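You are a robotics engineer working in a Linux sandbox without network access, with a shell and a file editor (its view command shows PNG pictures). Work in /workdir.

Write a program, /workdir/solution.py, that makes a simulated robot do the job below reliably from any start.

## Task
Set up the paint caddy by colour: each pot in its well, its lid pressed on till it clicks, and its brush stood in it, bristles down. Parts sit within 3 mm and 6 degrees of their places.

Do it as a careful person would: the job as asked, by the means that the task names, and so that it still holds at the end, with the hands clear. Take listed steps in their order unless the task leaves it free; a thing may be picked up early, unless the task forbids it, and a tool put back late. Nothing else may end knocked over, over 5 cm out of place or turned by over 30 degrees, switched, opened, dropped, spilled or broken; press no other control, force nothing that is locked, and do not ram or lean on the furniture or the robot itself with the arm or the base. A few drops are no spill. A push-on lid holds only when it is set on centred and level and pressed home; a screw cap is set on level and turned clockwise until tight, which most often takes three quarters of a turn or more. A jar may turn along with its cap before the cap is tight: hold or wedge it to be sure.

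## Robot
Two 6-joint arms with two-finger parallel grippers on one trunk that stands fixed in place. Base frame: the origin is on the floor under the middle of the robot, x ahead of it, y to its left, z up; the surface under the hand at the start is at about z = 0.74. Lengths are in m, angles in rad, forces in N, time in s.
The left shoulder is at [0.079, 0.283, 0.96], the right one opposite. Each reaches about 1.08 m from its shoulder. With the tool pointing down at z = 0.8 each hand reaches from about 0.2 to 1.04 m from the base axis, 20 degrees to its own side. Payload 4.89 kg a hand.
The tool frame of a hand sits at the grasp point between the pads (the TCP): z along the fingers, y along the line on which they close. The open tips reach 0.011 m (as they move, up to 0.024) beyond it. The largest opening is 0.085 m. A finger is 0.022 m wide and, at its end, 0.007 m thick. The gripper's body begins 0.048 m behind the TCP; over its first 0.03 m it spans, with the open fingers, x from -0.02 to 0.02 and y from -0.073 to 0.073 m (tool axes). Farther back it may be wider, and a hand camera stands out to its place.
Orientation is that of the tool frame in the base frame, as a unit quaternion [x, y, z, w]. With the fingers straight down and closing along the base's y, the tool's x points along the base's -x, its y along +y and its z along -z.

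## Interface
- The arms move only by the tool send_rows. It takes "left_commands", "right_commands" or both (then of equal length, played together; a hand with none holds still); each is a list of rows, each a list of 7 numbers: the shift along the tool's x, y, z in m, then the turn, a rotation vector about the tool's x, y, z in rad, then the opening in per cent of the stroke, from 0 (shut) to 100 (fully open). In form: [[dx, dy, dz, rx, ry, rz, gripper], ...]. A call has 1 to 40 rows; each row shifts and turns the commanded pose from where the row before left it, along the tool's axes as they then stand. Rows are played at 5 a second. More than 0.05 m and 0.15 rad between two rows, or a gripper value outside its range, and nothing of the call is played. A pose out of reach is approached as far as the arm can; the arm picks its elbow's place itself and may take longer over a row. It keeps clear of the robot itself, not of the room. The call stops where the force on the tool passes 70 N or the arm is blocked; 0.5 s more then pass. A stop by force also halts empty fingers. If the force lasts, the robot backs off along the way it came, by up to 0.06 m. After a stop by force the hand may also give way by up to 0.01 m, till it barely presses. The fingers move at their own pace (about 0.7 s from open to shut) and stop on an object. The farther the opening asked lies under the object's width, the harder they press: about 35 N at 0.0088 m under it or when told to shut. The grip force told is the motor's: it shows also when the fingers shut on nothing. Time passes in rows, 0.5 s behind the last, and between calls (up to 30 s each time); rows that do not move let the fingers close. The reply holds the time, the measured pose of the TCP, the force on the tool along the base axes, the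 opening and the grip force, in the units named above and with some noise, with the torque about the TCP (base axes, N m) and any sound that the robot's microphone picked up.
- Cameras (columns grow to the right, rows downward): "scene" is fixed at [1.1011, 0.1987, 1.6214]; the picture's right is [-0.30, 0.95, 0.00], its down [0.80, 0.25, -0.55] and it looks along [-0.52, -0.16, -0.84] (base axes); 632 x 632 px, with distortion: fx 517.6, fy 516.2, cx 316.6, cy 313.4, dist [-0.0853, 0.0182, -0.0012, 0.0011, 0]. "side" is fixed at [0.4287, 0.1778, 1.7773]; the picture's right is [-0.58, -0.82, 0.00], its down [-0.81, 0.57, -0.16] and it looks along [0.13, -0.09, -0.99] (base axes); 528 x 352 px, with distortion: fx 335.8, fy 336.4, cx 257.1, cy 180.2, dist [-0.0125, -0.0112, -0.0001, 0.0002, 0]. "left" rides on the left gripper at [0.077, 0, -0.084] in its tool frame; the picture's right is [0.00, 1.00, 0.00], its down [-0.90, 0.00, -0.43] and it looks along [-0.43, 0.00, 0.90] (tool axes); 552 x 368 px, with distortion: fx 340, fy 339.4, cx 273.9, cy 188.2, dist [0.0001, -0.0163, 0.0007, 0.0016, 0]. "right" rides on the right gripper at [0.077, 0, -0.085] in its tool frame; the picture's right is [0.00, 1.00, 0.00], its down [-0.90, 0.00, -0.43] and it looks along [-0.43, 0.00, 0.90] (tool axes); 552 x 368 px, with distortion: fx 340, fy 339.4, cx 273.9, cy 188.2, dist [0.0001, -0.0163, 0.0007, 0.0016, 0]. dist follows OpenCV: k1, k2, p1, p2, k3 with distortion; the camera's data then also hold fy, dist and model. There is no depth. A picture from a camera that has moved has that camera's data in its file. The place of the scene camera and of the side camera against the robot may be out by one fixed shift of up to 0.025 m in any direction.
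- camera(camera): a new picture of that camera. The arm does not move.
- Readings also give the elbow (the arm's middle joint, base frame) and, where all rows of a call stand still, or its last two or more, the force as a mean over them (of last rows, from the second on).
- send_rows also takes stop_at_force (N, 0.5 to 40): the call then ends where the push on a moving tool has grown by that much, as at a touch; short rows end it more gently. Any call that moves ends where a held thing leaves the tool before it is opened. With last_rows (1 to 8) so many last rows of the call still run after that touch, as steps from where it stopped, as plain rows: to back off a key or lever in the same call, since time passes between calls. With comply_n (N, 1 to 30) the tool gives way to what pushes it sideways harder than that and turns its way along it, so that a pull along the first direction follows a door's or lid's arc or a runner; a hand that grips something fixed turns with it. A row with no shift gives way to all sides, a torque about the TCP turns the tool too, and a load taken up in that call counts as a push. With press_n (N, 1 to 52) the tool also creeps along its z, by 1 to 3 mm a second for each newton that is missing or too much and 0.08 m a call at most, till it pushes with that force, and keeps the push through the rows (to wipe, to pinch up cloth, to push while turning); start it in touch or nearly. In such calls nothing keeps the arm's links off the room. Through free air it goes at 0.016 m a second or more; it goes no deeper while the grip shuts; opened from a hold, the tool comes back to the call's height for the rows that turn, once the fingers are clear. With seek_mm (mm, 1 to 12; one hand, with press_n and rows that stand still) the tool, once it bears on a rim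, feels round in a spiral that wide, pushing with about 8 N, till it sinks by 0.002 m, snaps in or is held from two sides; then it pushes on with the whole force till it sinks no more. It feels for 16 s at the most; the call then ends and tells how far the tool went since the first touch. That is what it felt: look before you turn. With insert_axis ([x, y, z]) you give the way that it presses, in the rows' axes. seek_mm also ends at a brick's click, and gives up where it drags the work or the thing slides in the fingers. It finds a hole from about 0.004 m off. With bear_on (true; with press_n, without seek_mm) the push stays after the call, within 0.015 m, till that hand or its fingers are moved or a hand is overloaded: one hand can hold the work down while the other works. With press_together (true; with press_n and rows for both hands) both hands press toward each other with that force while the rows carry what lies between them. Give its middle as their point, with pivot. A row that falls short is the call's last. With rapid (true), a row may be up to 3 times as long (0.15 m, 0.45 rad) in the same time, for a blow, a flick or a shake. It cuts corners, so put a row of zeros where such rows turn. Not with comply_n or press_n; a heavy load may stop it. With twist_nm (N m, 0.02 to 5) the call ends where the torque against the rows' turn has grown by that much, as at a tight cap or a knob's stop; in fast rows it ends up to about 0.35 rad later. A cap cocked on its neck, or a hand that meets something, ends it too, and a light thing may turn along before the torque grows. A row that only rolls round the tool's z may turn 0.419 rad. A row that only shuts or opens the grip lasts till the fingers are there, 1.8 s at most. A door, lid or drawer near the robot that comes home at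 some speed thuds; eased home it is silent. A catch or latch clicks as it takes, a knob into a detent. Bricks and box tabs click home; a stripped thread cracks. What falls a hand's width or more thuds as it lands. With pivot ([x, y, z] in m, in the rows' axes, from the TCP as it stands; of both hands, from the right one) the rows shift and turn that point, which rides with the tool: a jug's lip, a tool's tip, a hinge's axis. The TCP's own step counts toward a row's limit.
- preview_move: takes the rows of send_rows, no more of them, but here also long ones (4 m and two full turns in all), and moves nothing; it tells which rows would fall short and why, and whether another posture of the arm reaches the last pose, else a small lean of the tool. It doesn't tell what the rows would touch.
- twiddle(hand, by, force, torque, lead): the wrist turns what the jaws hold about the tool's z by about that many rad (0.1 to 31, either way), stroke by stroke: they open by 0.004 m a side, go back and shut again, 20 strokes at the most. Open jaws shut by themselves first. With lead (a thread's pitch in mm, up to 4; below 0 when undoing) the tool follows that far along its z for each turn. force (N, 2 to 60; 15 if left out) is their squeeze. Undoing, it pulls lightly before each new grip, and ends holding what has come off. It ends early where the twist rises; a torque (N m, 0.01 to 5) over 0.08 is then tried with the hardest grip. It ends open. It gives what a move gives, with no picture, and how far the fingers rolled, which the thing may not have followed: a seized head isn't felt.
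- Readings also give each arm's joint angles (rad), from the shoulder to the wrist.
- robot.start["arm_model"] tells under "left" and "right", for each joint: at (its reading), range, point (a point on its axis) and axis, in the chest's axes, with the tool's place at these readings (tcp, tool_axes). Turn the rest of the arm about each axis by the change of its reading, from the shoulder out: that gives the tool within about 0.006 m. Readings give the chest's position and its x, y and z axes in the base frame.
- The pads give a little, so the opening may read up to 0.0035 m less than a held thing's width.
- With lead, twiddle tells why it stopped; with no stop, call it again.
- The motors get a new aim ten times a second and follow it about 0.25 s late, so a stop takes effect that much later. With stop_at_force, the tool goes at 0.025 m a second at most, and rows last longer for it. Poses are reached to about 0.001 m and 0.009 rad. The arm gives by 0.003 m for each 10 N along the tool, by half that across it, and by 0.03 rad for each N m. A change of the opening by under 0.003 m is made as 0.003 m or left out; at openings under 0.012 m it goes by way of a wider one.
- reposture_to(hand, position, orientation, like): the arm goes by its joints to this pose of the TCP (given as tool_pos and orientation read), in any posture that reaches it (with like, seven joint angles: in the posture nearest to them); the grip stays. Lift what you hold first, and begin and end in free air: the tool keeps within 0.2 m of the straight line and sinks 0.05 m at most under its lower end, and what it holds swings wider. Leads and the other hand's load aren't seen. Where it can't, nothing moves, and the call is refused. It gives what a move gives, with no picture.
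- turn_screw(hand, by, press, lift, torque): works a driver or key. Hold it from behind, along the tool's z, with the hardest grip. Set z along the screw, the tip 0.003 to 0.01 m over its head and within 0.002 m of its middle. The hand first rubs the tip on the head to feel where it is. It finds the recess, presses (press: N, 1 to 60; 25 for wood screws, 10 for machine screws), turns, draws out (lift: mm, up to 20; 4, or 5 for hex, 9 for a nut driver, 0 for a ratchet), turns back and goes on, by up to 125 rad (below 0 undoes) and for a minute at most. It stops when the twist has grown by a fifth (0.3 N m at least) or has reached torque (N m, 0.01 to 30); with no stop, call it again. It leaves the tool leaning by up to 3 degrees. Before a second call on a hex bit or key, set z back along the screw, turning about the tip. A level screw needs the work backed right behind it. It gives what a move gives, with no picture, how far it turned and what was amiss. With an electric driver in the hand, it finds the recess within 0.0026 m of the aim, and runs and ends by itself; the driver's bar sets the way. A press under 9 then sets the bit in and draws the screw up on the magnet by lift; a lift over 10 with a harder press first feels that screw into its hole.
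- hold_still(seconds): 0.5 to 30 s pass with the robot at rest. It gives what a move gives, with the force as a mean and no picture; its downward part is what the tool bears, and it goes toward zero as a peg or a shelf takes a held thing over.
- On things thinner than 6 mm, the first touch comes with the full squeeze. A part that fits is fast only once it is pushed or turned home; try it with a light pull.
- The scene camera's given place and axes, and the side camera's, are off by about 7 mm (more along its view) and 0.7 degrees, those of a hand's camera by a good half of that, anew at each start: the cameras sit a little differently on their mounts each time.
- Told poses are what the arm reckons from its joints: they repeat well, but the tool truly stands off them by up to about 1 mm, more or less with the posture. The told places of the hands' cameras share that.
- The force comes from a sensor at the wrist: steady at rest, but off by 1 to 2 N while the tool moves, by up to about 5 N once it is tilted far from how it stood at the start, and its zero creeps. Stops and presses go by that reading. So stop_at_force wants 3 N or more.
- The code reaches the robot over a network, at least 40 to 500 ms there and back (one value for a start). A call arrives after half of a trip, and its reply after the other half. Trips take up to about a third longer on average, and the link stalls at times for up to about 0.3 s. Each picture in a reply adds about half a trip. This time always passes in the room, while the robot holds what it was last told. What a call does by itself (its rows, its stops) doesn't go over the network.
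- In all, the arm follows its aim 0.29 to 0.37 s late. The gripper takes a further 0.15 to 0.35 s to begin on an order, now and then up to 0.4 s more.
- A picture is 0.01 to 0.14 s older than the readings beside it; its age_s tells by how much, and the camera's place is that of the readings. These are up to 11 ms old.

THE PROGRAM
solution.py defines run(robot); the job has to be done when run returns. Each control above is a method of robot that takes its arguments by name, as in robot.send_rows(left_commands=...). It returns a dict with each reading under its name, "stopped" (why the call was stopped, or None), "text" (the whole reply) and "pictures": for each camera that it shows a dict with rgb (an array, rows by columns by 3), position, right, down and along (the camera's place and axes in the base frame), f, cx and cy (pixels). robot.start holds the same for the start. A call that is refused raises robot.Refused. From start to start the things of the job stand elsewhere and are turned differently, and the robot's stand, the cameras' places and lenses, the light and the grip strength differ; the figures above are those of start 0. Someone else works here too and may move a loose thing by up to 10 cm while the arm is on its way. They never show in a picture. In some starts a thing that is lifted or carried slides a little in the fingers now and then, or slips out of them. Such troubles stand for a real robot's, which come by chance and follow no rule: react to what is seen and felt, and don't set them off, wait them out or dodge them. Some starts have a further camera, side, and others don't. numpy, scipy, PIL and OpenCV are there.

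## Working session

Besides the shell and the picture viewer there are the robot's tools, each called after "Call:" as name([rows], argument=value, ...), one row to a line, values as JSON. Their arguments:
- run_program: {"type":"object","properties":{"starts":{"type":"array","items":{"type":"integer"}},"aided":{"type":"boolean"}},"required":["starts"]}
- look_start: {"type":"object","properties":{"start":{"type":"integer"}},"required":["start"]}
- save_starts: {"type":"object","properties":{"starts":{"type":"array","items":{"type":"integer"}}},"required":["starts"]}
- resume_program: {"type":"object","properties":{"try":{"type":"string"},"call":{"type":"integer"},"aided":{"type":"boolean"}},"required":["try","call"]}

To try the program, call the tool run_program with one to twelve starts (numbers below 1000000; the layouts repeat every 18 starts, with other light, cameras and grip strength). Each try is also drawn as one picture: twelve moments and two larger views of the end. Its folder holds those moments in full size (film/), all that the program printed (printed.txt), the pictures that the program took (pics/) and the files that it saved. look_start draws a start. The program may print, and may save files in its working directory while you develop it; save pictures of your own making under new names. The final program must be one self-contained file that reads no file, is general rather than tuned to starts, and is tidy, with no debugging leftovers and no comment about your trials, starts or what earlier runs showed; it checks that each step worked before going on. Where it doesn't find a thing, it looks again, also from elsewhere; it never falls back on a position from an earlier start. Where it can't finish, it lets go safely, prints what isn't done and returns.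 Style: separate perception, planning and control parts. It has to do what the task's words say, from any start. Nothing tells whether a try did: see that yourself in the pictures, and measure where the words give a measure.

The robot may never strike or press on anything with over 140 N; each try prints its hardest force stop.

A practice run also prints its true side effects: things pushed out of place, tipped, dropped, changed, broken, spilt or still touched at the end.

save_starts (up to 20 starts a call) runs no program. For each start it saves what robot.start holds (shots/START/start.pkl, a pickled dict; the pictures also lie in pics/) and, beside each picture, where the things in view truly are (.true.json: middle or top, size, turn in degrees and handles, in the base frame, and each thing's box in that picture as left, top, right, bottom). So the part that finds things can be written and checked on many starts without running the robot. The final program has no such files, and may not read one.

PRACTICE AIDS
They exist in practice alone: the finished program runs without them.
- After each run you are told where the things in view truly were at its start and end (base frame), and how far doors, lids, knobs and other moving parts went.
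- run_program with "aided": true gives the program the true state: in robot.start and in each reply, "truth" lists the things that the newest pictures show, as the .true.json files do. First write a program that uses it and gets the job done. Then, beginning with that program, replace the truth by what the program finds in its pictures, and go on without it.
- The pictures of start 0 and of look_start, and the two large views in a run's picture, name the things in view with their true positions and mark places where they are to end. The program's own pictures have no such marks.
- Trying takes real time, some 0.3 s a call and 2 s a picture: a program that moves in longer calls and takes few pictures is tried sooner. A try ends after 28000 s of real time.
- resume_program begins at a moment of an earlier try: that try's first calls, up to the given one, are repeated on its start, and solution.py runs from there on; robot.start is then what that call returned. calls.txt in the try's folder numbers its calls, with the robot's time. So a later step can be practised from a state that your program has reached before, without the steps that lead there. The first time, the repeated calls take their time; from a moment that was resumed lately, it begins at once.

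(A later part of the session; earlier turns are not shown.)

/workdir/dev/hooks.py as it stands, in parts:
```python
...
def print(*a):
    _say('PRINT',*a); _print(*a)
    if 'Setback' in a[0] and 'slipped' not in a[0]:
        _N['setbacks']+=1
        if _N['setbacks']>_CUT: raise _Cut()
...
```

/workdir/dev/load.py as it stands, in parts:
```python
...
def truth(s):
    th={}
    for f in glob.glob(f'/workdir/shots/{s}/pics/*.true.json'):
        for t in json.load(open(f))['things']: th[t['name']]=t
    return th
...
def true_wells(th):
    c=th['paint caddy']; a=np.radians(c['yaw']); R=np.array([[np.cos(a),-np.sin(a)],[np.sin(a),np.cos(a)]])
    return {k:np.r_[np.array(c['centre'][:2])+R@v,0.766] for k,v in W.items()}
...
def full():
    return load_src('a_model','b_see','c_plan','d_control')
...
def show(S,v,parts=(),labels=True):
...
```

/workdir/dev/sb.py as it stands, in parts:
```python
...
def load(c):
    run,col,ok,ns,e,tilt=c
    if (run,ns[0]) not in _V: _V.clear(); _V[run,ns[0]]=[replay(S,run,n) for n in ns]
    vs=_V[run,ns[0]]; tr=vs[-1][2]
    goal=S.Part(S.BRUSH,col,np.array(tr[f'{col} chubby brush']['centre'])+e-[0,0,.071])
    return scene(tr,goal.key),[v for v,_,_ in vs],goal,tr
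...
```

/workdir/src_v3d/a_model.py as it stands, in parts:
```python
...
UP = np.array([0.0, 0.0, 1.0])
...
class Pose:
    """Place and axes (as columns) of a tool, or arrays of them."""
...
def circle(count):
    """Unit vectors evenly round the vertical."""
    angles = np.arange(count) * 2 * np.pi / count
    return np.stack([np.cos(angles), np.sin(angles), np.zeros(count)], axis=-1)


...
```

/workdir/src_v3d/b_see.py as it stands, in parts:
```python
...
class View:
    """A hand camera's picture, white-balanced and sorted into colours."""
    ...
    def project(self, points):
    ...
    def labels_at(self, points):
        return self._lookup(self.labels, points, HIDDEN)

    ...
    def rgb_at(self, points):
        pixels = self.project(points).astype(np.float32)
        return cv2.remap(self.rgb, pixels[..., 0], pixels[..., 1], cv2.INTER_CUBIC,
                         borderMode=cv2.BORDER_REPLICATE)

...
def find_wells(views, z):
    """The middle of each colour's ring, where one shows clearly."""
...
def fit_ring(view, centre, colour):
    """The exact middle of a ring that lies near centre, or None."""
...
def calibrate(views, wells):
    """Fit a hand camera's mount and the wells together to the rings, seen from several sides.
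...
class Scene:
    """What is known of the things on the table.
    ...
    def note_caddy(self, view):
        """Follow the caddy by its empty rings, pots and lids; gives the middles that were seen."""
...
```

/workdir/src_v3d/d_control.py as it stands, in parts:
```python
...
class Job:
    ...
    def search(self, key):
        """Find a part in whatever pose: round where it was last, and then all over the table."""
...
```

View /workdir/runs/026_start116/film.png

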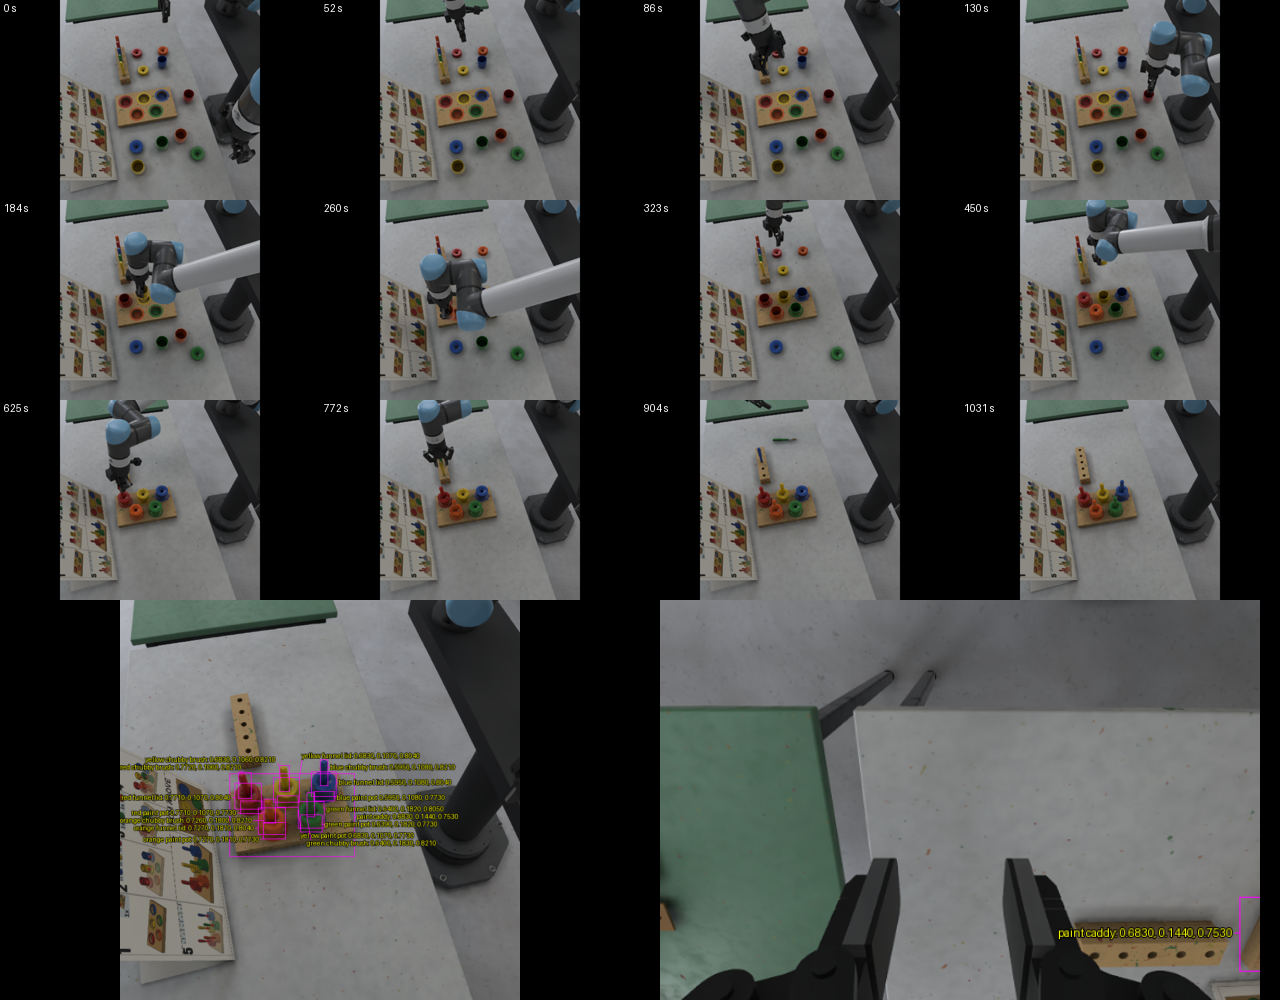

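Call:
run_program(starts=[117,118,119,120,121,122,123,124,125])

```text
start 117: the program ran to its end; ended at 1023 s after 534 calls; force stops 0; side effects: none; picture: runs/027_start117/film.png
truly, at the start (base frame, m): paint caddy middle [0.696, 0.018, 0.753], turned -15.0 degrees; red paint pot middle [0.564, 0.184, 0.767], turned 89.0 degrees; red chubby brush middle [0.813, -0.318, 0.817], turned -105.0 degrees; yellow paint pot middle [0.782, 0.35, 0.767], turned 84.0 degrees; yellow chubby brush middle [0.848, -0.191, 0.817], turned -105.0 degrees; blue paint pot middle [0.52, -0.16, 0.767], turned 92.0 degrees; blue chubby brush middle [0.825, -0.276, 0.817], turned -105.0 degrees; orange paint pot middle [0.65, 0.27, 0.767], turned 154.0 degrees; orange chubby brush middle [0.802, -0.36, 0.817], turned -105.0 degrees; green paint pot middle [0.54, 0.4, 0.767], turned -115.0 degrees; green chubby brush middle [0.836, -0.233, 0.817], turned -105.0 degrees; red funnel lid middle [0.716, -0.325, 0.751], turned 15.0 degrees; yellow funnel lid middle [0.621, -0.173, 0.751], turned -57.0 degrees; blue funnel lid middle [0.8, 0.227, 0.751], turned -2.0 degrees; orange funnel lid middle [0.538, -0.29, 0.751], turned 5.0 degrees; green funnel lid middle [0.557, 0.281, 0.751], turned -180.0 degrees
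truly, at the end (base frame, m): paint caddy middle [0.696, 0.019, 0.753], turned -15.0 degrees; red paint pot middle [0.622, 0.078, 0.773], turned 96.0 degrees; red chubby brush middle [0.62, 0.078, 0.821], turned -75.0 degrees; yellow paint pot middle [0.707, 0.054, 0.773], turned 55.0 degrees; yellow chubby brush middle [0.707, 0.053, 0.821], turned -82.0 degrees; blue paint pot middle [0.792, 0.03, 0.773], turned 114.0 degrees; blue chubby brush middle [0.792, 0.029, 0.821], turned -157.0 degrees; orange paint pot middle [0.645, -0.006, 0.773], turned 131.0 degrees; orange chubby brush middle [0.645, -0.006, 0.821], turned -158.0 degrees; green paint pot middle [0.728, -0.03, 0.773], turned -147.0 degrees; green chubby brush middle [0.728, -0.032, 0.821], turned -158.0 degrees; red funnel lid middle [0.622, 0.078, 0.804], turned 45.0 degrees; yellow funnel lid middle [0.707, 0.054, 0.804], turned -42.0 degrees; blue funnel lid middle [0.792, 0.03, 0.804], turned -17.0 degrees; orange funnel lid middle [0.645, -0.006, 0.804], turned 27.0 degrees; green funnel lid middle [0.728, -0.03, 0.804], turned -159.0 degrees
Setback: the green lid has slipped out of the fingers.
The caddy is set up.

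start 118: the program ran to its end; ended at 811 s after 524 calls; force stops 0; side effects: none; picture: runs/027_start118/film.png
truly, at the start (base frame, m): paint caddy middle [0.767, 0.034, 0.753], turned -92.0 degrees; red paint pot middle [0.64, 0.115, 0.767], turned 95.0 degrees; red chubby brush middle [0.957, -0.309, 0.817], turned -81.0 degrees; yellow paint pot middle [0.926, 0.334, 0.767], turned 124.0 degrees; yellow chubby brush middle [0.937, -0.179, 0.817], turned -81.0 degrees; blue paint pot middle [0.646, -0.166, 0.767], turned 176.0 degrees; blue chubby brush middle [0.951, -0.266, 0.817], turned -81.0 degrees; orange paint pot middle [0.787, 0.242, 0.767], turned -18.0 degrees; orange chubby brush middle [0.964, -0.353, 0.817], turned -81.0 degrees; green paint pot middle [0.73, 0.367, 0.767], turned -124.0 degrees; green chubby brush middle [0.944, -0.222, 0.817], turned -81.0 degrees; red funnel lid middle [0.825, -0.288, 0.751], turned 109.0 degrees; yellow funnel lid middle [0.728, -0.222, 0.751], turned -83.0 degrees; blue funnel lid middle [0.927, 0.178, 0.751], turned 130.0 degrees; orange funnel lid middle [0.66, -0.381, 0.751], turned 23.0 degrees; green funnel lid middle [0.637, 0.356, 0.751], turned -27.0 degrees
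truly, at the end (base frame, m): paint caddy middle [0.767, 0.034, 0.753], turned -92.0 degrees; red paint pot middle [0.808, 0.121, 0.773], turned 87.0 degrees; red chubby brush middle [0.808, 0.12, 0.821], turned 1.0 degrees; yellow paint pot middle [0.804, 0.032, 0.773], turned 109.0 degrees; yellow chubby brush middle [0.803, 0.031, 0.821], turned -14.0 degrees; blue paint pot middle [0.802, -0.055, 0.773], turned -176.0 degrees; blue chubby brush middle [0.801, -0.056, 0.821], turned -134.0 degrees; orange paint pot middle [0.731, 0.08, 0.773], turned -32.0 degrees; orange chubby brush middle [0.73, 0.08, 0.821], turned -44.0 degrees; green paint pot middle [0.728, -0.008, 0.773], turned -154.0 degrees; green chubby brush middle [0.727, -0.008, 0.821], turned -66.0 degrees; red funnel lid middle [0.808, 0.121, 0.804], turned 138.0 degrees; yellow funnel lid middle [0.804, 0.032, 0.804], turned -67.0 degrees; blue funnel lid middle [0.802, -0.055, 0.804], turned 114.0 degrees; orange funnel lid middle [0.731, 0.08, 0.804], turned 60.0 degrees; green funnel lid middle [0.728, -0.008, 0.805], turned -65.0 degrees
The caddy is set up.

start 119: the program ran to its end; ended at 880 s after 520 calls; force stops 0; side effects: none; picture: runs/027_start119/film.png
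truly, at the start (base frame, m): paint caddy middle [0.715, 0.031, 0.753], turned 178.0 degrees; red paint pot middle [0.698, 0.206, 0.767], turned 67.0 degrees; red chubby brush middle [0.775, -0.26, 0.817], turned -108.0 degrees; yellow paint pot middle [0.714, 0.491, 0.767], turned 61.0 degrees; yellow chubby brush middle [0.816, -0.134, 0.817], turned -108.0 degrees; blue paint pot middle [0.507, -0.127, 0.767], turned -108.0 degrees; blue chubby brush middle [0.788, -0.218, 0.817], turned -108.0 degrees; orange paint pot middle [0.703, 0.312, 0.767], turned -128.0 degrees; orange chubby brush middle [0.761, -0.302, 0.817], turned -108.0 degrees; green paint pot middle [0.617, 0.453, 0.767], turned -134.0 degrees; green chubby brush middle [0.802, -0.176, 0.817], turned -108.0 degrees; red funnel lid middle [0.637, -0.236, 0.751], turned 95.0 degrees; yellow funnel lid middle [0.622, -0.134, 0.751], turned 120.0 degrees; blue funnel lid middle [0.807, 0.286, 0.751], turned 96.0 degrees; orange funnel lid middle [0.514, -0.281, 0.751], turned -75.0 degrees; green funnel lid middle [0.528, 0.27, 0.751], turned -20.0 degrees
truly, at the end (base frame, m): paint caddy middle [0.715, 0.031, 0.753], turned 178.0 degrees; red paint pot middle [0.802, -0.011, 0.773], turned 52.0 degrees; red chubby brush middle [0.801, -0.011, 0.821], turned -153.0 degrees; yellow paint pot middle [0.714, -0.006, 0.773], turned 24.0 degrees; yellow chubby brush middle [0.713, -0.005, 0.821], turned -153.0 degrees; blue paint pot middle [0.627, -0.002, 0.773], turned -94.0 degrees; blue chubby brush middle [0.626, -0.002, 0.821], turned -76.0 degrees; orange paint pot middle [0.761, 0.066, 0.773], turned -142.0 degrees; orange chubby brush middle [0.761, 0.066, 0.821], turned -83.0 degrees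; green paint pot middle [0.673, 0.07, 0.773], turned -164.0 degrees; green chubby brush middle [0.674, 0.07, 0.821], turned -145.0 degrees; red funnel lid middle [0.802, -0.011, 0.804], turned 148.0 degrees; yellow funnel lid middle [0.714, -0.006, 0.804], turned 127.0 degrees; blue funnel lid middle [0.627, -0.002, 0.804], turned 89.0 degrees; orange funnel lid middle [0.761, 0.066, 0.804], turned -75.0 degrees; green funnel lid middle [0.673, 0.07, 0.805], turned -35.0 degrees
The caddy is set up.

start 120: the program ran to its end; ended at 756 s after 497 calls; force stops 0; side effects: none; picture: runs/027_start120/film.png
truly, at the start (base frame, m): paint caddy middle [0.73, 0.04, 0.753], turned 6.0 degrees; red paint pot middle [0.646, 0.337, 0.767], turned -59.0 degrees; red chubby brush middle [0.94, -0.286, 0.817], turned -71.0 degrees; yellow paint pot middle [0.89, 0.408, 0.767], turned -147.0 degrees; yellow chubby brush middle [0.897, -0.161, 0.817], turned -71.0 degrees; blue paint pot middle [0.65, -0.157, 0.767], turned -18.0 degrees; blue chubby brush middle [0.925, -0.245, 0.817], turned -71.0 degrees; orange paint pot middle [0.744, 0.213, 0.767], turned 123.0 degrees; orange chubby brush middle [0.954, -0.328, 0.817], turned -71.0 degrees; green paint pot middle [0.831, 0.327, 0.767], turned 167.0 degrees; green chubby brush middle [0.911, -0.203, 0.817], turned -71.0 degrees; red funnel lid middle [0.801, -0.293, 0.751], turned 22.0 degrees; yellow funnel lid middle [0.807, -0.138, 0.751], turned -149.0 degrees; blue funnel lid middle [0.936, 0.234, 0.751], turned -85.0 degrees; orange funnel lid middle [0.644, -0.305, 0.751], turned -45.0 degrees; green funnel lid middle [0.708, 0.458, 0.751], turned -159.0 degrees
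truly, at the end (base frame, m): paint caddy middle [0.731, 0.04, 0.753], turned 6.0 degrees; red paint pot middle [0.64, 0.069, 0.773], turned -88.0 degrees; red chubby brush middle [0.64, 0.067, 0.821], turned -42.0 degrees; yellow paint pot middle [0.728, 0.077, 0.773], turned -169.0 degrees; yellow chubby brush middle [0.727, 0.076, 0.821], turned -56.0 degrees; blue paint pot middle [0.815, 0.085, 0.773], turned 5.0 degrees; blue chubby brush middle [0.814, 0.085, 0.821], turned 4.0 degrees; orange paint pot middle [0.691, -0.003, 0.773], turned 108.0 degrees; orange chubby brush middle [0.691, -0.003, 0.821], turned -4.0 degrees; green paint pot middle [0.779, 0.006, 0.773], turned 145.0 degrees; green chubby brush middle [0.778, 0.006, 0.821], turned -124.0 degrees; red funnel lid middle [0.64, 0.068, 0.805], turned 29.0 degrees; yellow funnel lid middle [0.728, 0.077, 0.804], turned -164.0 degrees; blue funnel lid middle [0.815, 0.085, 0.804], turned -93.0 degrees; orange funnel lid middle [0.691, -0.003, 0.804], turned -22.0 degrees; green funnel lid middle [0.779, 0.006, 0.804], turned -174.0 degrees
The caddy is set up.

start 121: the program ran to its end; ended at 2200 s after 1173 calls; force stops 0; side effects: none; picture: runs/027_start121/film.png
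truly, at the start (base frame, m): paint caddy middle [0.7, -0.078, 0.753], turned -90.0 degrees; red paint pot middle [0.565, 0.023, 0.767], turned 132.0 degrees; red chubby brush middle [0.892, -0.399, 0.817], turned -82.0 degrees; yellow paint pot middle [0.911, 0.356, 0.767], turned 58.0 degrees; yellow chubby brush middle [0.873, -0.268, 0.817], turned -82.0 degrees; blue paint pot middle [0.57, -0.234, 0.767], turned 8.0 degrees; blue chubby brush middle [0.886, -0.355, 0.817], turned -82.0 degrees; orange paint pot middle [0.624, 0.137, 0.767], turned -75.0 degrees; orange chubby brush middle [0.898, -0.442, 0.817], turned -82.0 degrees; green paint pot middle [0.793, 0.37, 0.767], turned -20.0 degrees; green chubby brush middle [0.879, -0.312, 0.817], turned -82.0 degrees; red funnel lid middle [0.754, -0.424, 0.751], turned -175.0 degrees; yellow funnel lid middle [0.73, -0.305, 0.751], turned -72.0 degrees; blue funnel lid middle [0.816, 0.141, 0.751], turned 152.0 degrees; orange funnel lid middle [0.618, -0.361, 0.751], turned -22.0 degrees; green funnel lid middle [0.607, 0.33, 0.751], turned -172.0 degrees
truly, at the end (base frame, m): paint caddy middle [0.701, -0.078, 0.753], turned -90.0 degrees; red paint pot middle [0.737, 0.011, 0.773], turned 117.0 degrees; red chubby brush middle [0.736, 0.01, 0.821], turned 38.0 degrees; yellow paint pot middle [0.737, -0.078, 0.773], turned 18.0 degrees; yellow chubby brush middle [0.736, -0.077, 0.821], turned 29.0 degrees; blue paint pot middle [0.739, -0.166, 0.773], turned -174.0 degrees; blue chubby brush middle [0.739, -0.165, 0.821], turned 9.0 degrees; orange paint pot middle [0.662, -0.034, 0.773], turned -90.0 degrees; orange chubby brush middle [0.661, -0.034, 0.821], turned -52.0 degrees; green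 paint pot middle [0.664, -0.123, 0.773], turned -54.0 degrees; green chubby brush middle [0.664, -0.122, 0.821], turned -65.0 degrees; red funnel lid middle [0.737, 0.011, 0.804], turned -138.0 degrees; yellow funnel lid middle [0.737, -0.078, 0.804], turned -51.0 degrees; blue funnel lid middle [0.739, -0.166, 0.805], turned 123.0 degrees; orange funnel lid middle [0.662, -0.034, 0.804], turned 16.0 degrees; green funnel lid middle [0.664, -0.123, 0.804], turned 152.0 degrees
The right camera could not be calibrated.
Setback: the place of the blue pot can't be made out.
Setback: the place of the blue pot can't be made out.
Setback: the blue pot is no longer between the fingers.
Setback: the blue pot is no longer between the fingers.
Setback: the blue pot is no longer between the fingers.
Setback: the blue pot is no longer between the fingers.
Setback: the place of the yellow lid can't be made out.
Setback: the yellow brush does not stand right in its place.
Setback: the green brush does not stand right in its place.
Setback: the yellow brush does not stand right in its place.
Setback: the green brush does not stand right in its place.
Setback: the yellow brush does not stand right in its place.
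Setback: the orange brush does not stand right in its place.
Setback: the green brush does not stand right in its place.
Setback: the yellow brush is no longer between the fingers.
Setback: the yellow brush does not stand right in its place.
Setback: the orange brush does not stand right in its place.
Not done: yellow brush, orange brush.

start 122: the program ran to its end; ended at 951 s after 540 calls; force stops 0; side effects: none; picture: runs/027_start122/film.png
truly, at the start (base frame, m): paint caddy middle [0.846, 0.099, 0.753], turned -18.0 degrees; red paint pot middle [0.672, 0.284, 0.767], turned -177.0 degrees; red chubby brush middle [0.95, -0.278, 0.817], turned -76.0 degrees; yellow paint pot middle [0.901, 0.474, 0.767], turned -171.0 degrees; yellow chubby brush middle [0.919, -0.15, 0.817], turned -76.0 degrees; blue paint pot middle [0.704, -0.141, 0.767], turned -84.0 degrees; blue chubby brush middle [0.94, -0.235, 0.817], turned -76.0 degrees; orange paint pot middle [0.853, 0.268, 0.767], turned -93.0 degrees; orange chubby brush middle [0.96, -0.321, 0.817], turned -76.0 degrees; green paint pot middle [0.753, 0.361, 0.767], turned 173.0 degrees; green chubby brush middle [0.929, -0.193, 0.817], turned -76.0 degrees; red funnel lid middle [0.804, -0.244, 0.751], turned -122.0 degrees; yellow funnel lid middle [0.787, -0.097, 0.751], turned -97.0 degrees; blue funnel lid middle [0.988, 0.286, 0.751], turned -68.0 degrees; orange funnel lid middle [0.667, -0.24, 0.751], turned 101.0 degrees; green funnel lid middle [0.672, 0.444, 0.751], turned 48.0 degrees
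truly, at the end (base frame, m): paint caddy middle [0.846, 0.099, 0.753], turned -18.0 degrees; red paint pot middle [0.774, 0.163, 0.773], turned 176.0 degrees; red chubby brush middle [0.774, 0.163, 0.821], turned -39.0 degrees; yellow paint pot middle [0.857, 0.134, 0.773], turned 166.0 degrees; yellow chubby brush middle [0.857, 0.133, 0.821], turned -68.0 degrees; blue paint pot middle [0.941, 0.107, 0.773], turned -70.0 degrees; blue chubby brush middle [0.94, 0.108, 0.821], turned -61.0 degrees; orange paint pot middle [0.793, 0.077, 0.773], turned -109.0 degrees; orange chubby brush middle [0.793, 0.076, 0.821], turned -122.0 degrees; green paint pot middle [0.876, 0.049, 0.773], turned 154.0 degrees; green chubby brush middle [0.876, 0.049, 0.821], turned -129.0 degrees; red funnel lid middle [0.774, 0.163, 0.805], turned -77.0 degrees; yellow funnel lid middle [0.857, 0.134, 0.804], turned -82.0 degrees; blue funnel lid middle [0.941, 0.107, 0.804], turned -92.0 degrees; orange funnel lid middle [0.793, 0.077, 0.804], turned 130.0 degrees; green funnel lid middle [0.876, 0.049, 0.804], turned 20.0 degrees
Setback: the blue lid has slipped out of the fingers.
The caddy is set up.

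start 123: the program ran to its end; ended at 963 s after 567 calls; force stops 0; side effects: none; picture: runs/027_start123/film.png
truly, at the start (base frame, m): paint caddy middle [0.715, -0.1, 0.753], turned 158.0 degrees; red paint pot middle [0.51, 0.028, 0.767], turned 176.0 degrees; red chubby brush middle [0.873, -0.407, 0.817], turned -115.0 degrees; yellow paint pot middle [0.831, 0.238, 0.767], turned 87.0 degrees; yellow chubby brush middle [0.93, -0.288, 0.817], turned -115.0 degrees; blue paint pot middle [0.52, -0.333, 0.767], turned -108.0 degrees; blue chubby brush middle [0.892, -0.368, 0.817], turned -115.0 degrees; orange paint pot middle [0.592, 0.088, 0.767], turned -40.0 degrees; orange chubby brush middle [0.854, -0.447, 0.817], turned -115.0 degrees; green paint pot middle [0.707, 0.237, 0.767], turned 63.0 degrees; green chubby brush middle [0.911, -0.328, 0.817], turned -115.0 degrees; red funnel lid middle [0.722, -0.453, 0.751], turned 111.0 degrees; yellow funnel lid middle [0.678, -0.288, 0.751], turned 84.0 degrees; blue funnel lid middle [0.73, 0.125, 0.751], turned -165.0 degrees; orange funnel lid middle [0.536, -0.433, 0.751], turned 120.0 degrees; green funnel lid middle [0.508, 0.239, 0.751], turned 23.0 degrees
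truly, at the end (base frame, m): paint caddy middle [0.716, -0.1, 0.753], turned 158.0 degrees; red paint pot middle [0.784, -0.167, 0.773], turned 154.0 degrees; red chubby brush middle [0.784, -0.167, 0.821], turned -168.0 degrees; yellow paint pot middle [0.703, -0.134, 0.773], turned 57.0 degrees; yellow chubby brush middle [0.703, -0.134, 0.821], turned -146.0 degrees; blue paint pot middle [0.62, -0.102, 0.773], turned -86.0 degrees; blue chubby brush middle [0.619, -0.102, 0.821], turned -93.0 degrees; orange paint pot middle [0.771, -0.081, 0.773], turned -62.0 degrees; orange chubby brush middle [0.771, -0.081, 0.821], turned -93.0 degrees; green paint pot middle [0.688, -0.049, 0.773], turned 41.0 degrees; green chubby brush middle [0.687, -0.049, 0.821], turned -152.0 degrees; red funnel lid middle [0.784, -0.167, 0.804], turned 133.0 degrees; yellow funnel lid middle [0.703, -0.134, 0.804], turned 98.0 degrees; blue funnel lid middle [0.62, -0.102, 0.804], turned -173.0 degrees; orange funnel lid middle [0.771, -0.081, 0.804], turned 173.0 degrees; green funnel lid middle [0.688, -0.049, 0.804], turned 0.0 degrees
Setback: the blue pot is not where it was.
Setback: the red brush can't be made out in the fingers.
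Setback: the yellow brush is no longer between the fingers.
The caddy is set up.

start 124: the program ran to its end; ended at 845 s after 512 calls; force stops 0; side effects: none; picture: runs/027_start124/film.png
truly, at the start (base frame, m): paint caddy middle [0.624, 0.123, 0.753], turned -87.0 degrees; red paint pot middle [0.559, 0.325, 0.767], turned 151.0 degrees; red chubby brush middle [0.77, -0.255, 0.817], turned -116.0 degrees; yellow paint pot middle [0.842, 0.41, 0.767], turned 68.0 degrees; yellow chubby brush middle [0.829, -0.137, 0.817], turned -116.0 degrees; blue paint pot middle [0.524, -0.105, 0.767], turned -108.0 degrees; blue chubby brush middle [0.79, -0.215, 0.817], turned -116.0 degrees; orange paint pot middle [0.751, 0.339, 0.767], turned -99.0 degrees; orange chubby brush middle [0.75, -0.294, 0.817], turned -116.0 degrees; green paint pot middle [0.685, 0.427, 0.767], turned -94.0 degrees; green chubby brush middle [0.809, -0.176, 0.817], turned -116.0 degrees; red funnel lid middle [0.649, -0.234, 0.751], turned 166.0 degrees; yellow funnel lid middle [0.627, -0.113, 0.751], turned 58.0 degrees; blue funnel lid middle [0.77, 0.182, 0.751], turned -5.0 degrees; orange funnel lid middle [0.549, -0.291, 0.751], turned 13.0 degrees; green funnel lid middle [0.65, 0.313, 0.751], turned -74.0 degrees
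truly, at the end (base frame, m): paint caddy middle [0.624, 0.123, 0.753], turned -87.0 degrees; red paint pot middle [0.655, 0.214, 0.773], turned 137.0 degrees; red chubby brush middle [0.654, 0.214, 0.821], turned -120.0 degrees; yellow paint pot middle [0.662, 0.125, 0.773], turned 46.0 degrees; yellow chubby brush middle [0.662, 0.124, 0.821], turned -147.0 degrees; blue paint pot middle [0.667, 0.037, 0.773], turned -94.0 degrees; blue chubby brush middle [0.666, 0.037, 0.821], turned -146.0 degrees; orange paint pot middle [0.584, 0.166, 0.773], turned -120.0 degrees; orange chubby brush middle [0.584, 0.166, 0.821], turned -79.0 degrees; green paint pot middle [0.59, 0.077, 0.773], turned -125.0 degrees; green chubby brush middle [0.59, 0.077, 0.821], turned -94.0 degrees; red funnel lid middle [0.655, 0.214, 0.804], turned -163.0 degrees; yellow funnel lid middle [0.662, 0.125, 0.804], turned 65.0 degrees; blue funnel lid middle [0.667, 0.037, 0.804], turned -20.0 degrees; orange funnel lid middle [0.584, 0.166, 0.804], turned 49.0 degrees; green funnel lid middle [0.59, 0.077, 0.804], turned -13.0 degrees
The caddy is set up.

start 125: the program ran to its end; ended at 844 s after 516 calls; force stops 0; side effects: none; picture: runs/027_start125/film.png
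truly, at the start (base frame, m): paint caddy middle [0.672, -0.074, 0.753], turned -4.0 degrees; red paint pot middle [0.62, 0.1, 0.767], turned 122.0 degrees; red chubby brush middle [0.862, -0.379, 0.817], turned -104.0 degrees; yellow paint pot middle [0.89, 0.242, 0.767], turned -164.0 degrees; yellow chubby brush middle [0.895, -0.251, 0.817], turned -104.0 degrees; blue paint pot middle [0.6, -0.274, 0.767], turned -86.0 degrees; blue chubby brush middle [0.873, -0.336, 0.817], turned -104.0 degrees; orange paint pot middle [0.718, 0.094, 0.767], turned -72.0 degrees; orange chubby brush middle [0.851, -0.422, 0.817], turned -104.0 degrees; green paint pot middle [0.672, 0.252, 0.767], turned -176.0 degrees; green chubby brush middle [0.884, -0.294, 0.817], turned -104.0 degrees; red funnel lid middle [0.721, -0.379, 0.751], turned -111.0 degrees; yellow funnel lid middle [0.721, -0.25, 0.751], turned -2.0 degrees; blue funnel lid middle [0.831, 0.095, 0.751], turned -32.0 degrees; orange funnel lid middle [0.598, -0.395, 0.751], turned -57.0 degrees; green funnel lid middle [0.591, 0.253, 0.751], turned -83.0 degrees
truly, at the end (base frame, m): paint caddy middle [0.673, -0.074, 0.753], turned -4.0 degrees; red paint pot middle [0.588, -0.03, 0.773], turned 110.0 degrees; red chubby brush middle [0.589, -0.031, 0.821], turned -75.0 degrees; yellow paint pot middle [0.677, -0.037, 0.773], turned 163.0 degrees; yellow chubby brush middle [0.677, -0.037, 0.821], turned -82.0 degrees; blue paint pot middle [0.763, -0.044, 0.773], turned -67.0 degrees; blue chubby brush middle [0.763, -0.044, 0.821], turned -151.0 degrees; orange paint pot middle [0.627, -0.108, 0.773], turned -87.0 degrees; orange chubby brush middle [0.628, -0.107, 0.821], turned -157.0 degrees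; green paint pot middle [0.714, -0.115, 0.773], turned 154.0 degrees; green chubby brush middle [0.713, -0.116, 0.821], turned -164.0 degrees; red funnel lid middle [0.588, -0.03, 0.804], turned -103.0 degrees; yellow funnel lid middle [0.677, -0.037, 0.804], turned -1.0 degrees; blue funnel lid middle [0.764, -0.044, 0.805], turned -36.0 degrees; orange funnel lid middle [0.627, -0.108, 0.804], turned -27.0 degrees; green funnel lid middle [0.714, -0.115, 0.804], turned -90.0 degrees
The caddy is set up.
```

```bash
cd /workdir; ls runs/027_start121/pics | grep png | head -50 | tr '\n' ' '; python - <<'E'
import cv2,glob,numpy as np
fs=sorted(glob.glob('runs/027_start121/pics/*_right.png'),key=lambda f:int(f.split('/')[-1].split('_')[0]))
print([f.split('/')[-1] for f in fs[:26]])
ims=[cv2.imread(f) for f in fs[6:12]]
cv2.imwrite('out/m.png',np.vstack([np.hstack(ims[:3]),np.hstack(ims[3:])]))
E
```

```text
000_left.png 000_right.png 000_scene.png 000_side.png 008_left.png 011_left.png 013_left.png 015_left.png 018_left.png 024_right.png 026_right.png 029_right.png 031_right.png 033_right.png 037_right.png 041_right.png 044_right.png 049_right.png 053_right.png 056_right.png 059_right.png 062_right.png 066_right.png 070_right.png 073_right.png 077_right.png 080_right.png 083_right.png 087_right.png 091_right.png 094_right.png 098_right.png 1007_right.png 1010_right.png 1015_right.png 1021_right.png 1033_right.png 1037_right.png 1040_right.png 1043_right.png 1047_right.png 1050_right.png 1053_right.png 1056_right.png 1059_right.png 105_left.png 1062_right.png 1065_right.png 1068_right.png 1071_right.png ['000_right.png', '024_right.png', '026_right.png', '029_right.png', '031_right.png', '033_right.png', '037_right.png', '041_right.png', '044_right.png', '049_right.png',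 '053_right.png', '056_right.png', '059_right.png', '062_right.png', '066_right.png', '070_right.png', '073_right.png', '077_right.png', '080_right.png', '083_right.png', '087_right.png', '091_right.png', '094_right.png', '098_right.png', '131_right.png', '135_right.png']
```

View /workdir/out/m.png

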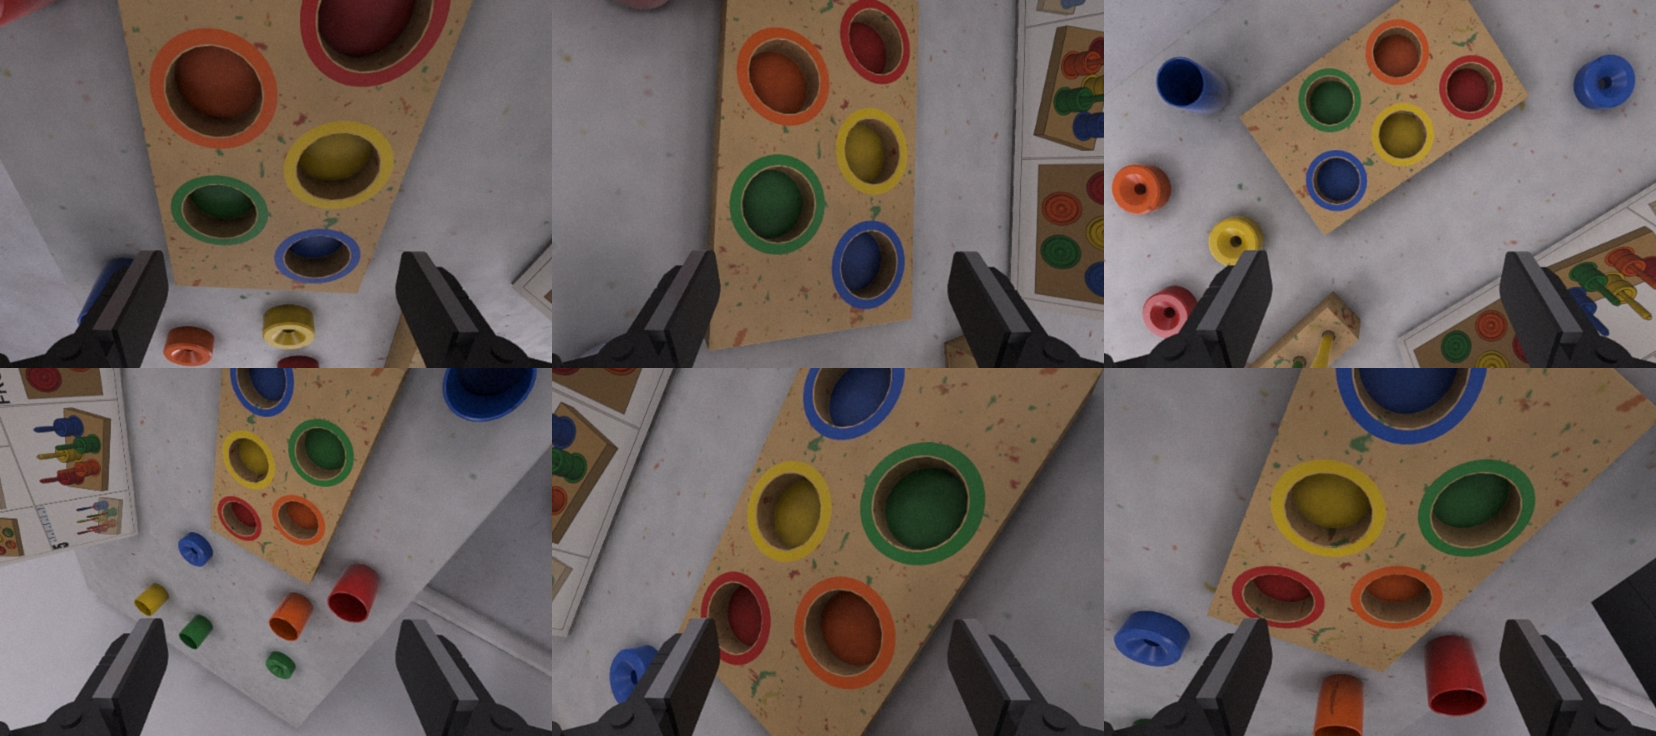

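```bash
cd /workdir/dev; cat > raw.py <<'E'
from load import *; from draw import *
import cv2, os
S=full(); UP=S.UP
CT=np.array([[0,1,0],[-.902,0,-.431],[-.431,0,.902]]).T
def files(run,side=None):
    fs=glob.glob(f'/workdir/runs/{run}/pics/*_left.png')+glob.glob(f'/workdir/runs/{run}/pics/*_right.png')
    return sorted((f for f in fs if side is None or f.endswith(side+'.png')),key=num)
def num(f): return int(f.split('/')[-1].split('_')[0])
def rawview(f,width=.085,mount=np.zeros(6),white=None):
    pic=json.load(open(f[:-4]+'.json')); pic['rgb']=cv2.imread(f)[...,::-1]
    A=np.array([pic[k] for k in ('right','down','along')]).T; u,_,vt=np.linalg.svd(A@CT.T); R=u@vt
    v=S.View(pic,S.Pose(np.array(pic['position'])-R@S.CAMERA,R),width,mount,white); v.file=f; return v
def chain(fs,**k):
    out=[]; w=None
    for f in fs: out.append(rawview(f,white=w,**k)); w=out[-1].white
    return out
E
cat > t121.py <<'E'
from raw import *
run='027_start121'
L=chain(files(run,'left')[:6]); R=chain(files(run,'right')[:24])
tw=true_wells(truth(121%18))
wells=S.find_wells(L[1:]+R[1:6],.766)
print({c:((wells[c]-tw[c])*1e3).round(1).tolist() for c in wells})
sc=S.Scene(); sc.wells=wells
for k in range(3):
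    vs=R[6+6*k:12+6*k]
    print(list(sc.note_caddy(vs[-1])),{c:((sc.wells[c]-tw[c])*1e3).round(1).tolist() for c in wells})
    m,w,cf=S.calibrate(vs,sc.wells); print((m*1e3).round(1),cf.round(2),{c:((w[c]-tw[c])*1e3).round(1).tolist() for c in wells})
m,w,cf=S.calibrate(R[6:12],tw); print('from true',(m*1e3).round(1),cf.round(2),{c:((w[c]-tw[c])*1e3).round(1).tolist() for c in wells})
ims=[]
for v in R[6:12]:
    im=show(S,v,labels=True)
    for c in w:
        for q in v.project(w[c]+S.RING_RADIUS*S.circle(48)): cv2.circle(im,tuple(np.rint(q).astype(int)),1,(255,0,255),-1)
    ims.append(im)
cv2.imwrite('/workdir/out/m.png',cv2.resize(np.vstack([np.hstack(ims[i:i+2]) for i in (0,2,4)]),None,fx=.8,fy=.8,interpolation=cv2.INTER_AREA))
E
python t121.py
```

```text
{'red': [-2.2, -1.0, 0.0], 'orange': [-2.2, 1.0, 0.0], 'yellow': [-2.2, 0.0, 0.0], 'blue': [0.8, 1.0, 0.0], 'green': [3.8, 2.0, 0.0]}
['orange', 'yellow', 'green'] {'red': [-2.7, -2.2, 0.0], 'orange': [-3.4, 1.2, 0.0], 'yellow': [-4.3, -1.2, 0.0], 'blue': [-3.0, -0.2, 0.0], 'green': [0.9, 2.1, 0.0]}
[-3.  -2.3 -4.  -4.2 -0.2 -5.2] [0.62 0.76 0.8  0.84 0.77 0.78] {'red': [1.2, -0.4, 1.0], 'orange': [1.9, -1.0, 1.0], 'yellow': [2.1, -0.1, 1.0], 'blue': [3.0, 0.2, 1.0], 'green': [2.7, -0.7, 1.0]}
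['orange', 'yellow', 'green'] {'red': [-2.0, -2.5, 0.0], 'orange': [-2.8, 1.0, 0.0], 'yellow': [-3.8, -1.5, 0.0], 'blue': [-2.5, -0.5, 0.0], 'green': [1.4, 1.9, 0.0]}
[-2.6 -2.3 -3.9 -4.1 -1.9 -3.3] [0.59 0.75 0.77 0.83 0.77 0.77] {'red': [1.5, -0.6, 0.8], 'orange': [2.1, -1.1, 0.8], 'yellow': [2.2, -0.3, 0.8], 'blue': [2.9, 0.0, 0.8], 'green': [2.8, -0.7, 0.8]}
['orange', 'yellow', 'green'] {'red': [-2.5, -2.3, 0.0], 'orange': [-3.3, 1.2, 0.0], 'yellow': [-4.3, -1.3, 0.0], 'blue': [-3.0, -0.3, 0.0], 'green': [0.9, 2.1, 0.0]}
[-3.1 -2.3 -4.2 -3.9 -0.1 -3.8] [0.56 0.81 0.78 0.8  0.79 0.78] {'red': [1.4, -0.4, 1.0], 'orange': [2.0, -0.9, 1.0], 'yellow': [2.2, -0.1, 1.0], 'blue': [3.0, 0.1, 1.0], 'green': [2.7, -0.7, 1.0]}
from true [-3.  -2.3 -4.  -4.2 -0.3 -5.1] [0.61 0.76 0.8  0.84 0.78 0.77] {'red': [1.2, -0.5, 1.0], 'orange': [1.9, -1.0, 1.0], 'yellow': [2.1, -0.1, 1.0], 'blue': [3.0, 0.2, 1.0], 'green': [2.7, -0.7, 1.0]}
```

View /workdir/out/m.png

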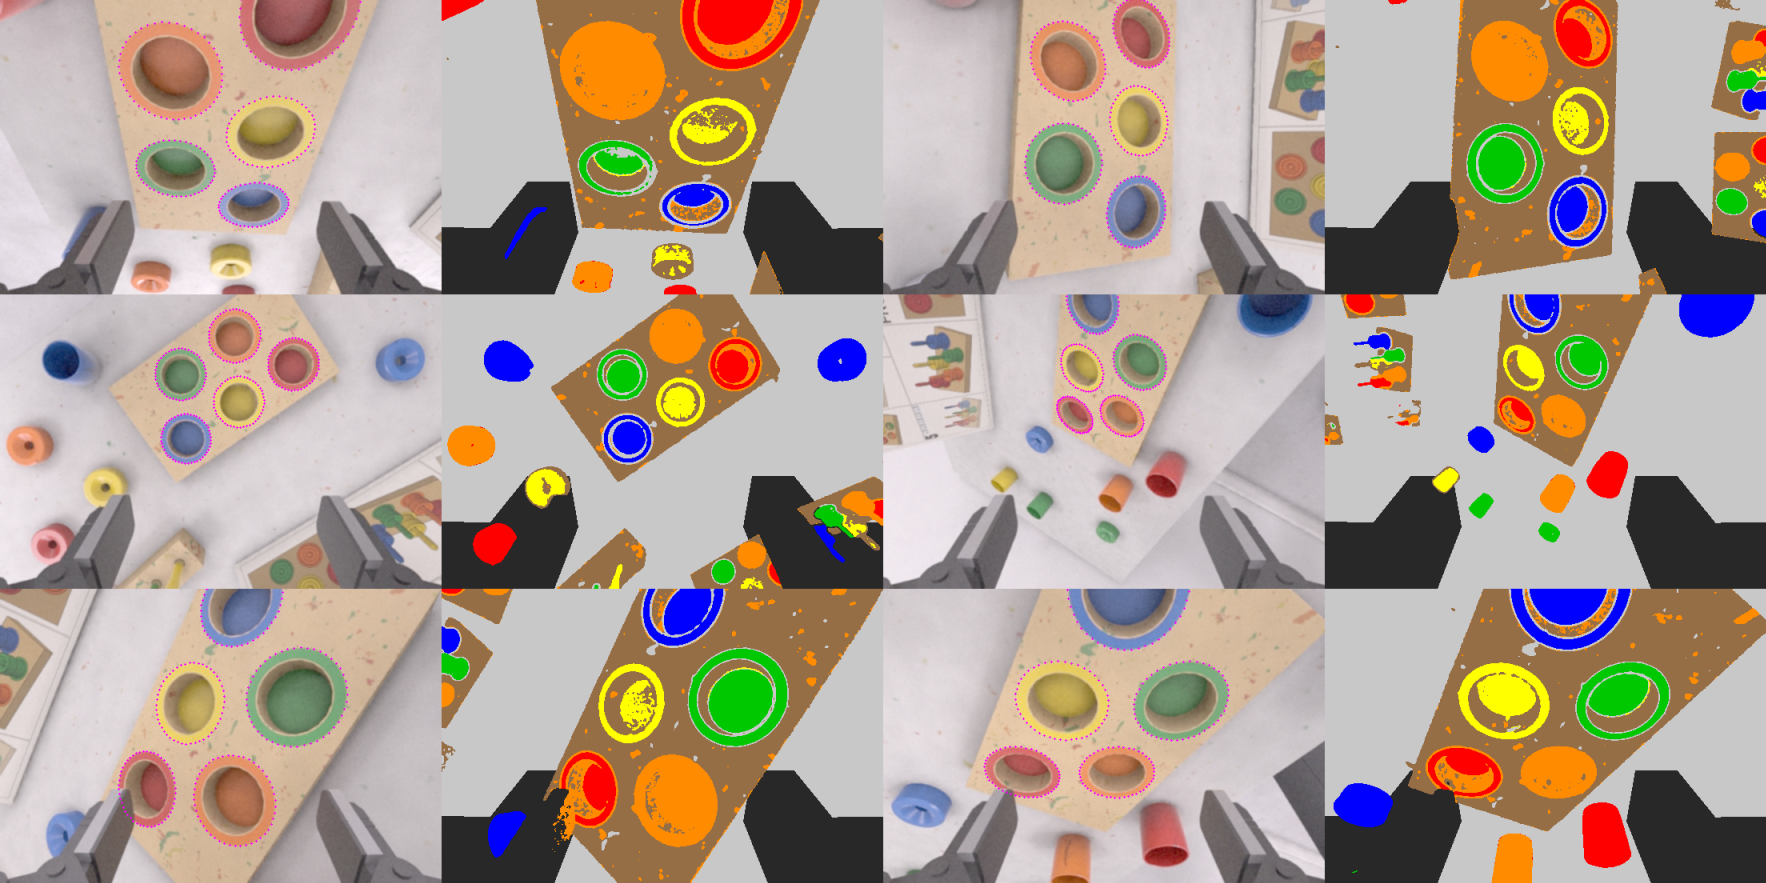

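```bash
cd /workdir/dev; cat > calreg.py <<'E'
from raw import *
from multiprocessing import Pool
import re
def one(a):
    run,side=a; st=int(re.search(r'start(\d+)',run)[1]); fs=files(run,side)
    if len(fs)<12: return None
    V=chain(fs[:12]); vs=V[6:12]
    tw=true_wells(truth(st%18))
    m,w,cf=S.calibrate(vs,tw)
    fr=[S.fit_ring(v,w[c]+[.002,.001,0],c) is not None for v in vs[1:3] for c in S.COLOURS if (v.labels_at(w[c]+S.RING_RADIUS*S.circle(24))!=S.HIDDEN).mean()>.9]
    hs={}
    for name,pts in [('wood',np.vstack([w[c]+.039*S.circle(24) for c in w]))]+[(c,w[c]+.031*S.circle(24)) for c in w]:
        px=np.vstack([v.rgb_at(pts[None])[0][v.labels_at(pts)!=S.HIDDEN] for v in vs])
        h=cv2.cvtColor(px[None].astype(np.float32),cv2.COLOR_RGB2HSV)[0]; h[:,0]=np.where(h[:,0]>300,h[:,0]-360,h[:,0])
        hs[name]=np.median(h,axis=0)[:2]
    return run,side,m,w,cf,np.mean(fr),hs
if __name__=='__main__':
    runs=[r for r in sorted(os.listdir('/workdir/runs')) if r[:3]>='018']
    seen=set(); rs=[]
    for r in runs:
        if r[4:] not in seen: seen.add(r[4:]); rs.append(r)
    with Pool(2) as p: out=[o for o in p.map(one,[(r,s) for r in rs for s in ('left','right')]) if o]
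    pickle.dump(out,open(sys.argv[1],'wb'))
    print(len(out),'min share pct',np.percentile([o[4].min() for o in out],(0,2,5,10,50,90)).round(2))
    for o in sorted(out,key=lambda o:o[4].min())[:8]: print(o[0],o[1],o[4].round(2),'fit_ring ok %.2f'%o[5])
    print('fit_ring',np.percentile([o[5] for o in out],(0,2,5,10,50)).round(2))
    for k in out[0][6]:
        a=np.array([o[6][k] for o in out]); print(k,'hue',np.percentile(a[:,0],(0,2,50,98,100)).round(1),'sat',np.percentile(a[:,1],(0,2,50,98,100)).round(2))
E
time OMP_NUM_THREADS=1 python calreg.py /workdir/out/cal0.pkl
```

```text
150 min share pct [0.   0.   0.66 0.85 0.93 0.95]
019_start54 left [0.96 1.   0.   0.   0.92 0.9 ] fit_ring ok 1.00
019_start54 right [0.94 0.94 0.   0.   0.96 0.93] fit_ring ok 1.00
021_start70 left [0.98 0.98 0.   0.   0.95 0.95] fit_ring ok 1.00
021_start70 right [0.97 0.87 0.   0.   0.98 0.96] fit_ring ok 1.00
025_start90 left [0.99 0.99 0.   0.   0.95 0.94] fit_ring ok 1.00
025_start90 right [0.95 0.95 0.   0.   0.97 0.93] fit_ring ok 1.00
023_start78 left [0.56 0.96 0.94 0.97 0.94 0.95] fit_ring ok 1.00
027_start121 right [0.61 0.76 0.8  0.84 0.78 0.77] fit_ring ok 0.67
fit_ring [0.67 1.   1.   1.   1.  ]
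wood hue [28.6 33.8 35.2 36.9 37.6] sat [0.4  0.4  0.42 0.45 0.45]
red hue [-0.1  0.3  1.   2.1  3.6] sat [0.63 0.65 0.7  0.73 0.74]
yellow hue [44.1 47.1 48.3 48.9 49. ] sat [0.69 0.73 0.76 0.79 0.79]
blue hue [222.  222.4 223.2 224.9 226.1] sat [0.55 0.59 0.64 0.67 0.68]
orange hue [15.7 16.5 17.4 18.2 18.4] sat [0.69 0.73 0.76 0.79 0.8 ]
green hue [117.8 121.2 125.  127.2 127.5] sat [0.45 0.46 0.5  0.53 0.53]
real	0m33.841s
user	1m0.466s
sys	0m2.726s
```

```bash
cd /workdir/dev; cat > t121b.py <<'E'
from raw import *
for run,side in (('027_start121','right'),('027_start121','left'),('023_start78','left')):
    fs=files(run,side)[:12]
    print(run,side)
    for f in fs:
        v=rawview(f); print('  ',num(f),v.white.round(0),(v.white/v.white.mean()).round(3))
ims=[cv2.imread(f) for f in files('027_start121','right')[:3]+files('023_start78','left')[:1]+files('023_start78','left')[6:8]]
cv2.imwrite('/workdir/out/m.png',np.vstack([np.hstack(ims[:3]),np.hstack(ims[3:])]))
E
python t121b.py
```

```text
027_start121 right
   0 [122. 126. 126.] [0.979 1.011 1.011]
   24 [135. 131. 136.] [1.007 0.978 1.015]
   26 [139. 134. 137.] [1.017 0.98  1.002]
   29 [131. 126. 129.] [1.018 0.979 1.003]
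   31 [135. 130. 132.] [1.02  0.982 0.997]
   33 [135. 130. 134.] [1.015 0.977 1.008]
   37 [116. 112. 115.] [1.015 0.98  1.006]
   41 [123. 118. 121.] [1.019 0.978 1.003]
   44 [144. 139. 143.] [1.014 0.979 1.007]
   49 [133. 128. 132.] [1.015 0.977 1.008]
   53 [125. 119. 121.] [1.027 0.978 0.995]
   56 [122. 117. 121.] [1.017 0.975 1.008]
027_start121 left
   0 [114. 112. 110.] [1.018 1.    0.982]
   8 [121. 118. 116.] [1.023 0.997 0.98 ]
   11 [134. 131. 128.] [1.023 1.    0.977]
   13 [121. 119. 116.] [1.02  1.003 0.978]
   15 [119. 116. 113.] [1.026 1.    0.974]
   18 [123. 120. 117.] [1.025 1.    0.975]
   105 [124. 121. 119.] [1.022 0.997 0.981]
   109 [116. 113. 111.] [1.024 0.997 0.979]
   112 [133. 129. 126.] [1.028 0.997 0.974]
   116 [121. 118. 115.] [1.025 1.    0.975]
   119 [133. 129. 126.] [1.028 0.997 0.974]
   122 [139. 136. 132.] [1.025 1.002 0.973]
023_start78 left
   0 [128. 133. 133.] [0.975 1.013 1.013]
   8 [131. 138. 139.] [0.963 1.015 1.022]
   11 [121. 126. 126.] [0.973 1.013 1.013]
   13 [124. 129. 129.] [0.974 1.013 1.013]
   15 [121. 126. 124.] [0.978 1.019 1.003]
   18 [132. 138. 138.] [0.971 1.015 1.015]
   65 [143. 149. 150.] [0.971 1.011 1.018]
   69 [134. 140. 140.] [0.971 1.014 1.014]
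   73 [135. 140. 140.] [0.976 1.012 1.012]
   76 [129. 134. 134.] [0.975 1.013 1.013]
   80 [135. 141. 141.] [0.971 1.014 1.014]
   83 [127. 132. 132.] [0.974 1.013 1.013]
```

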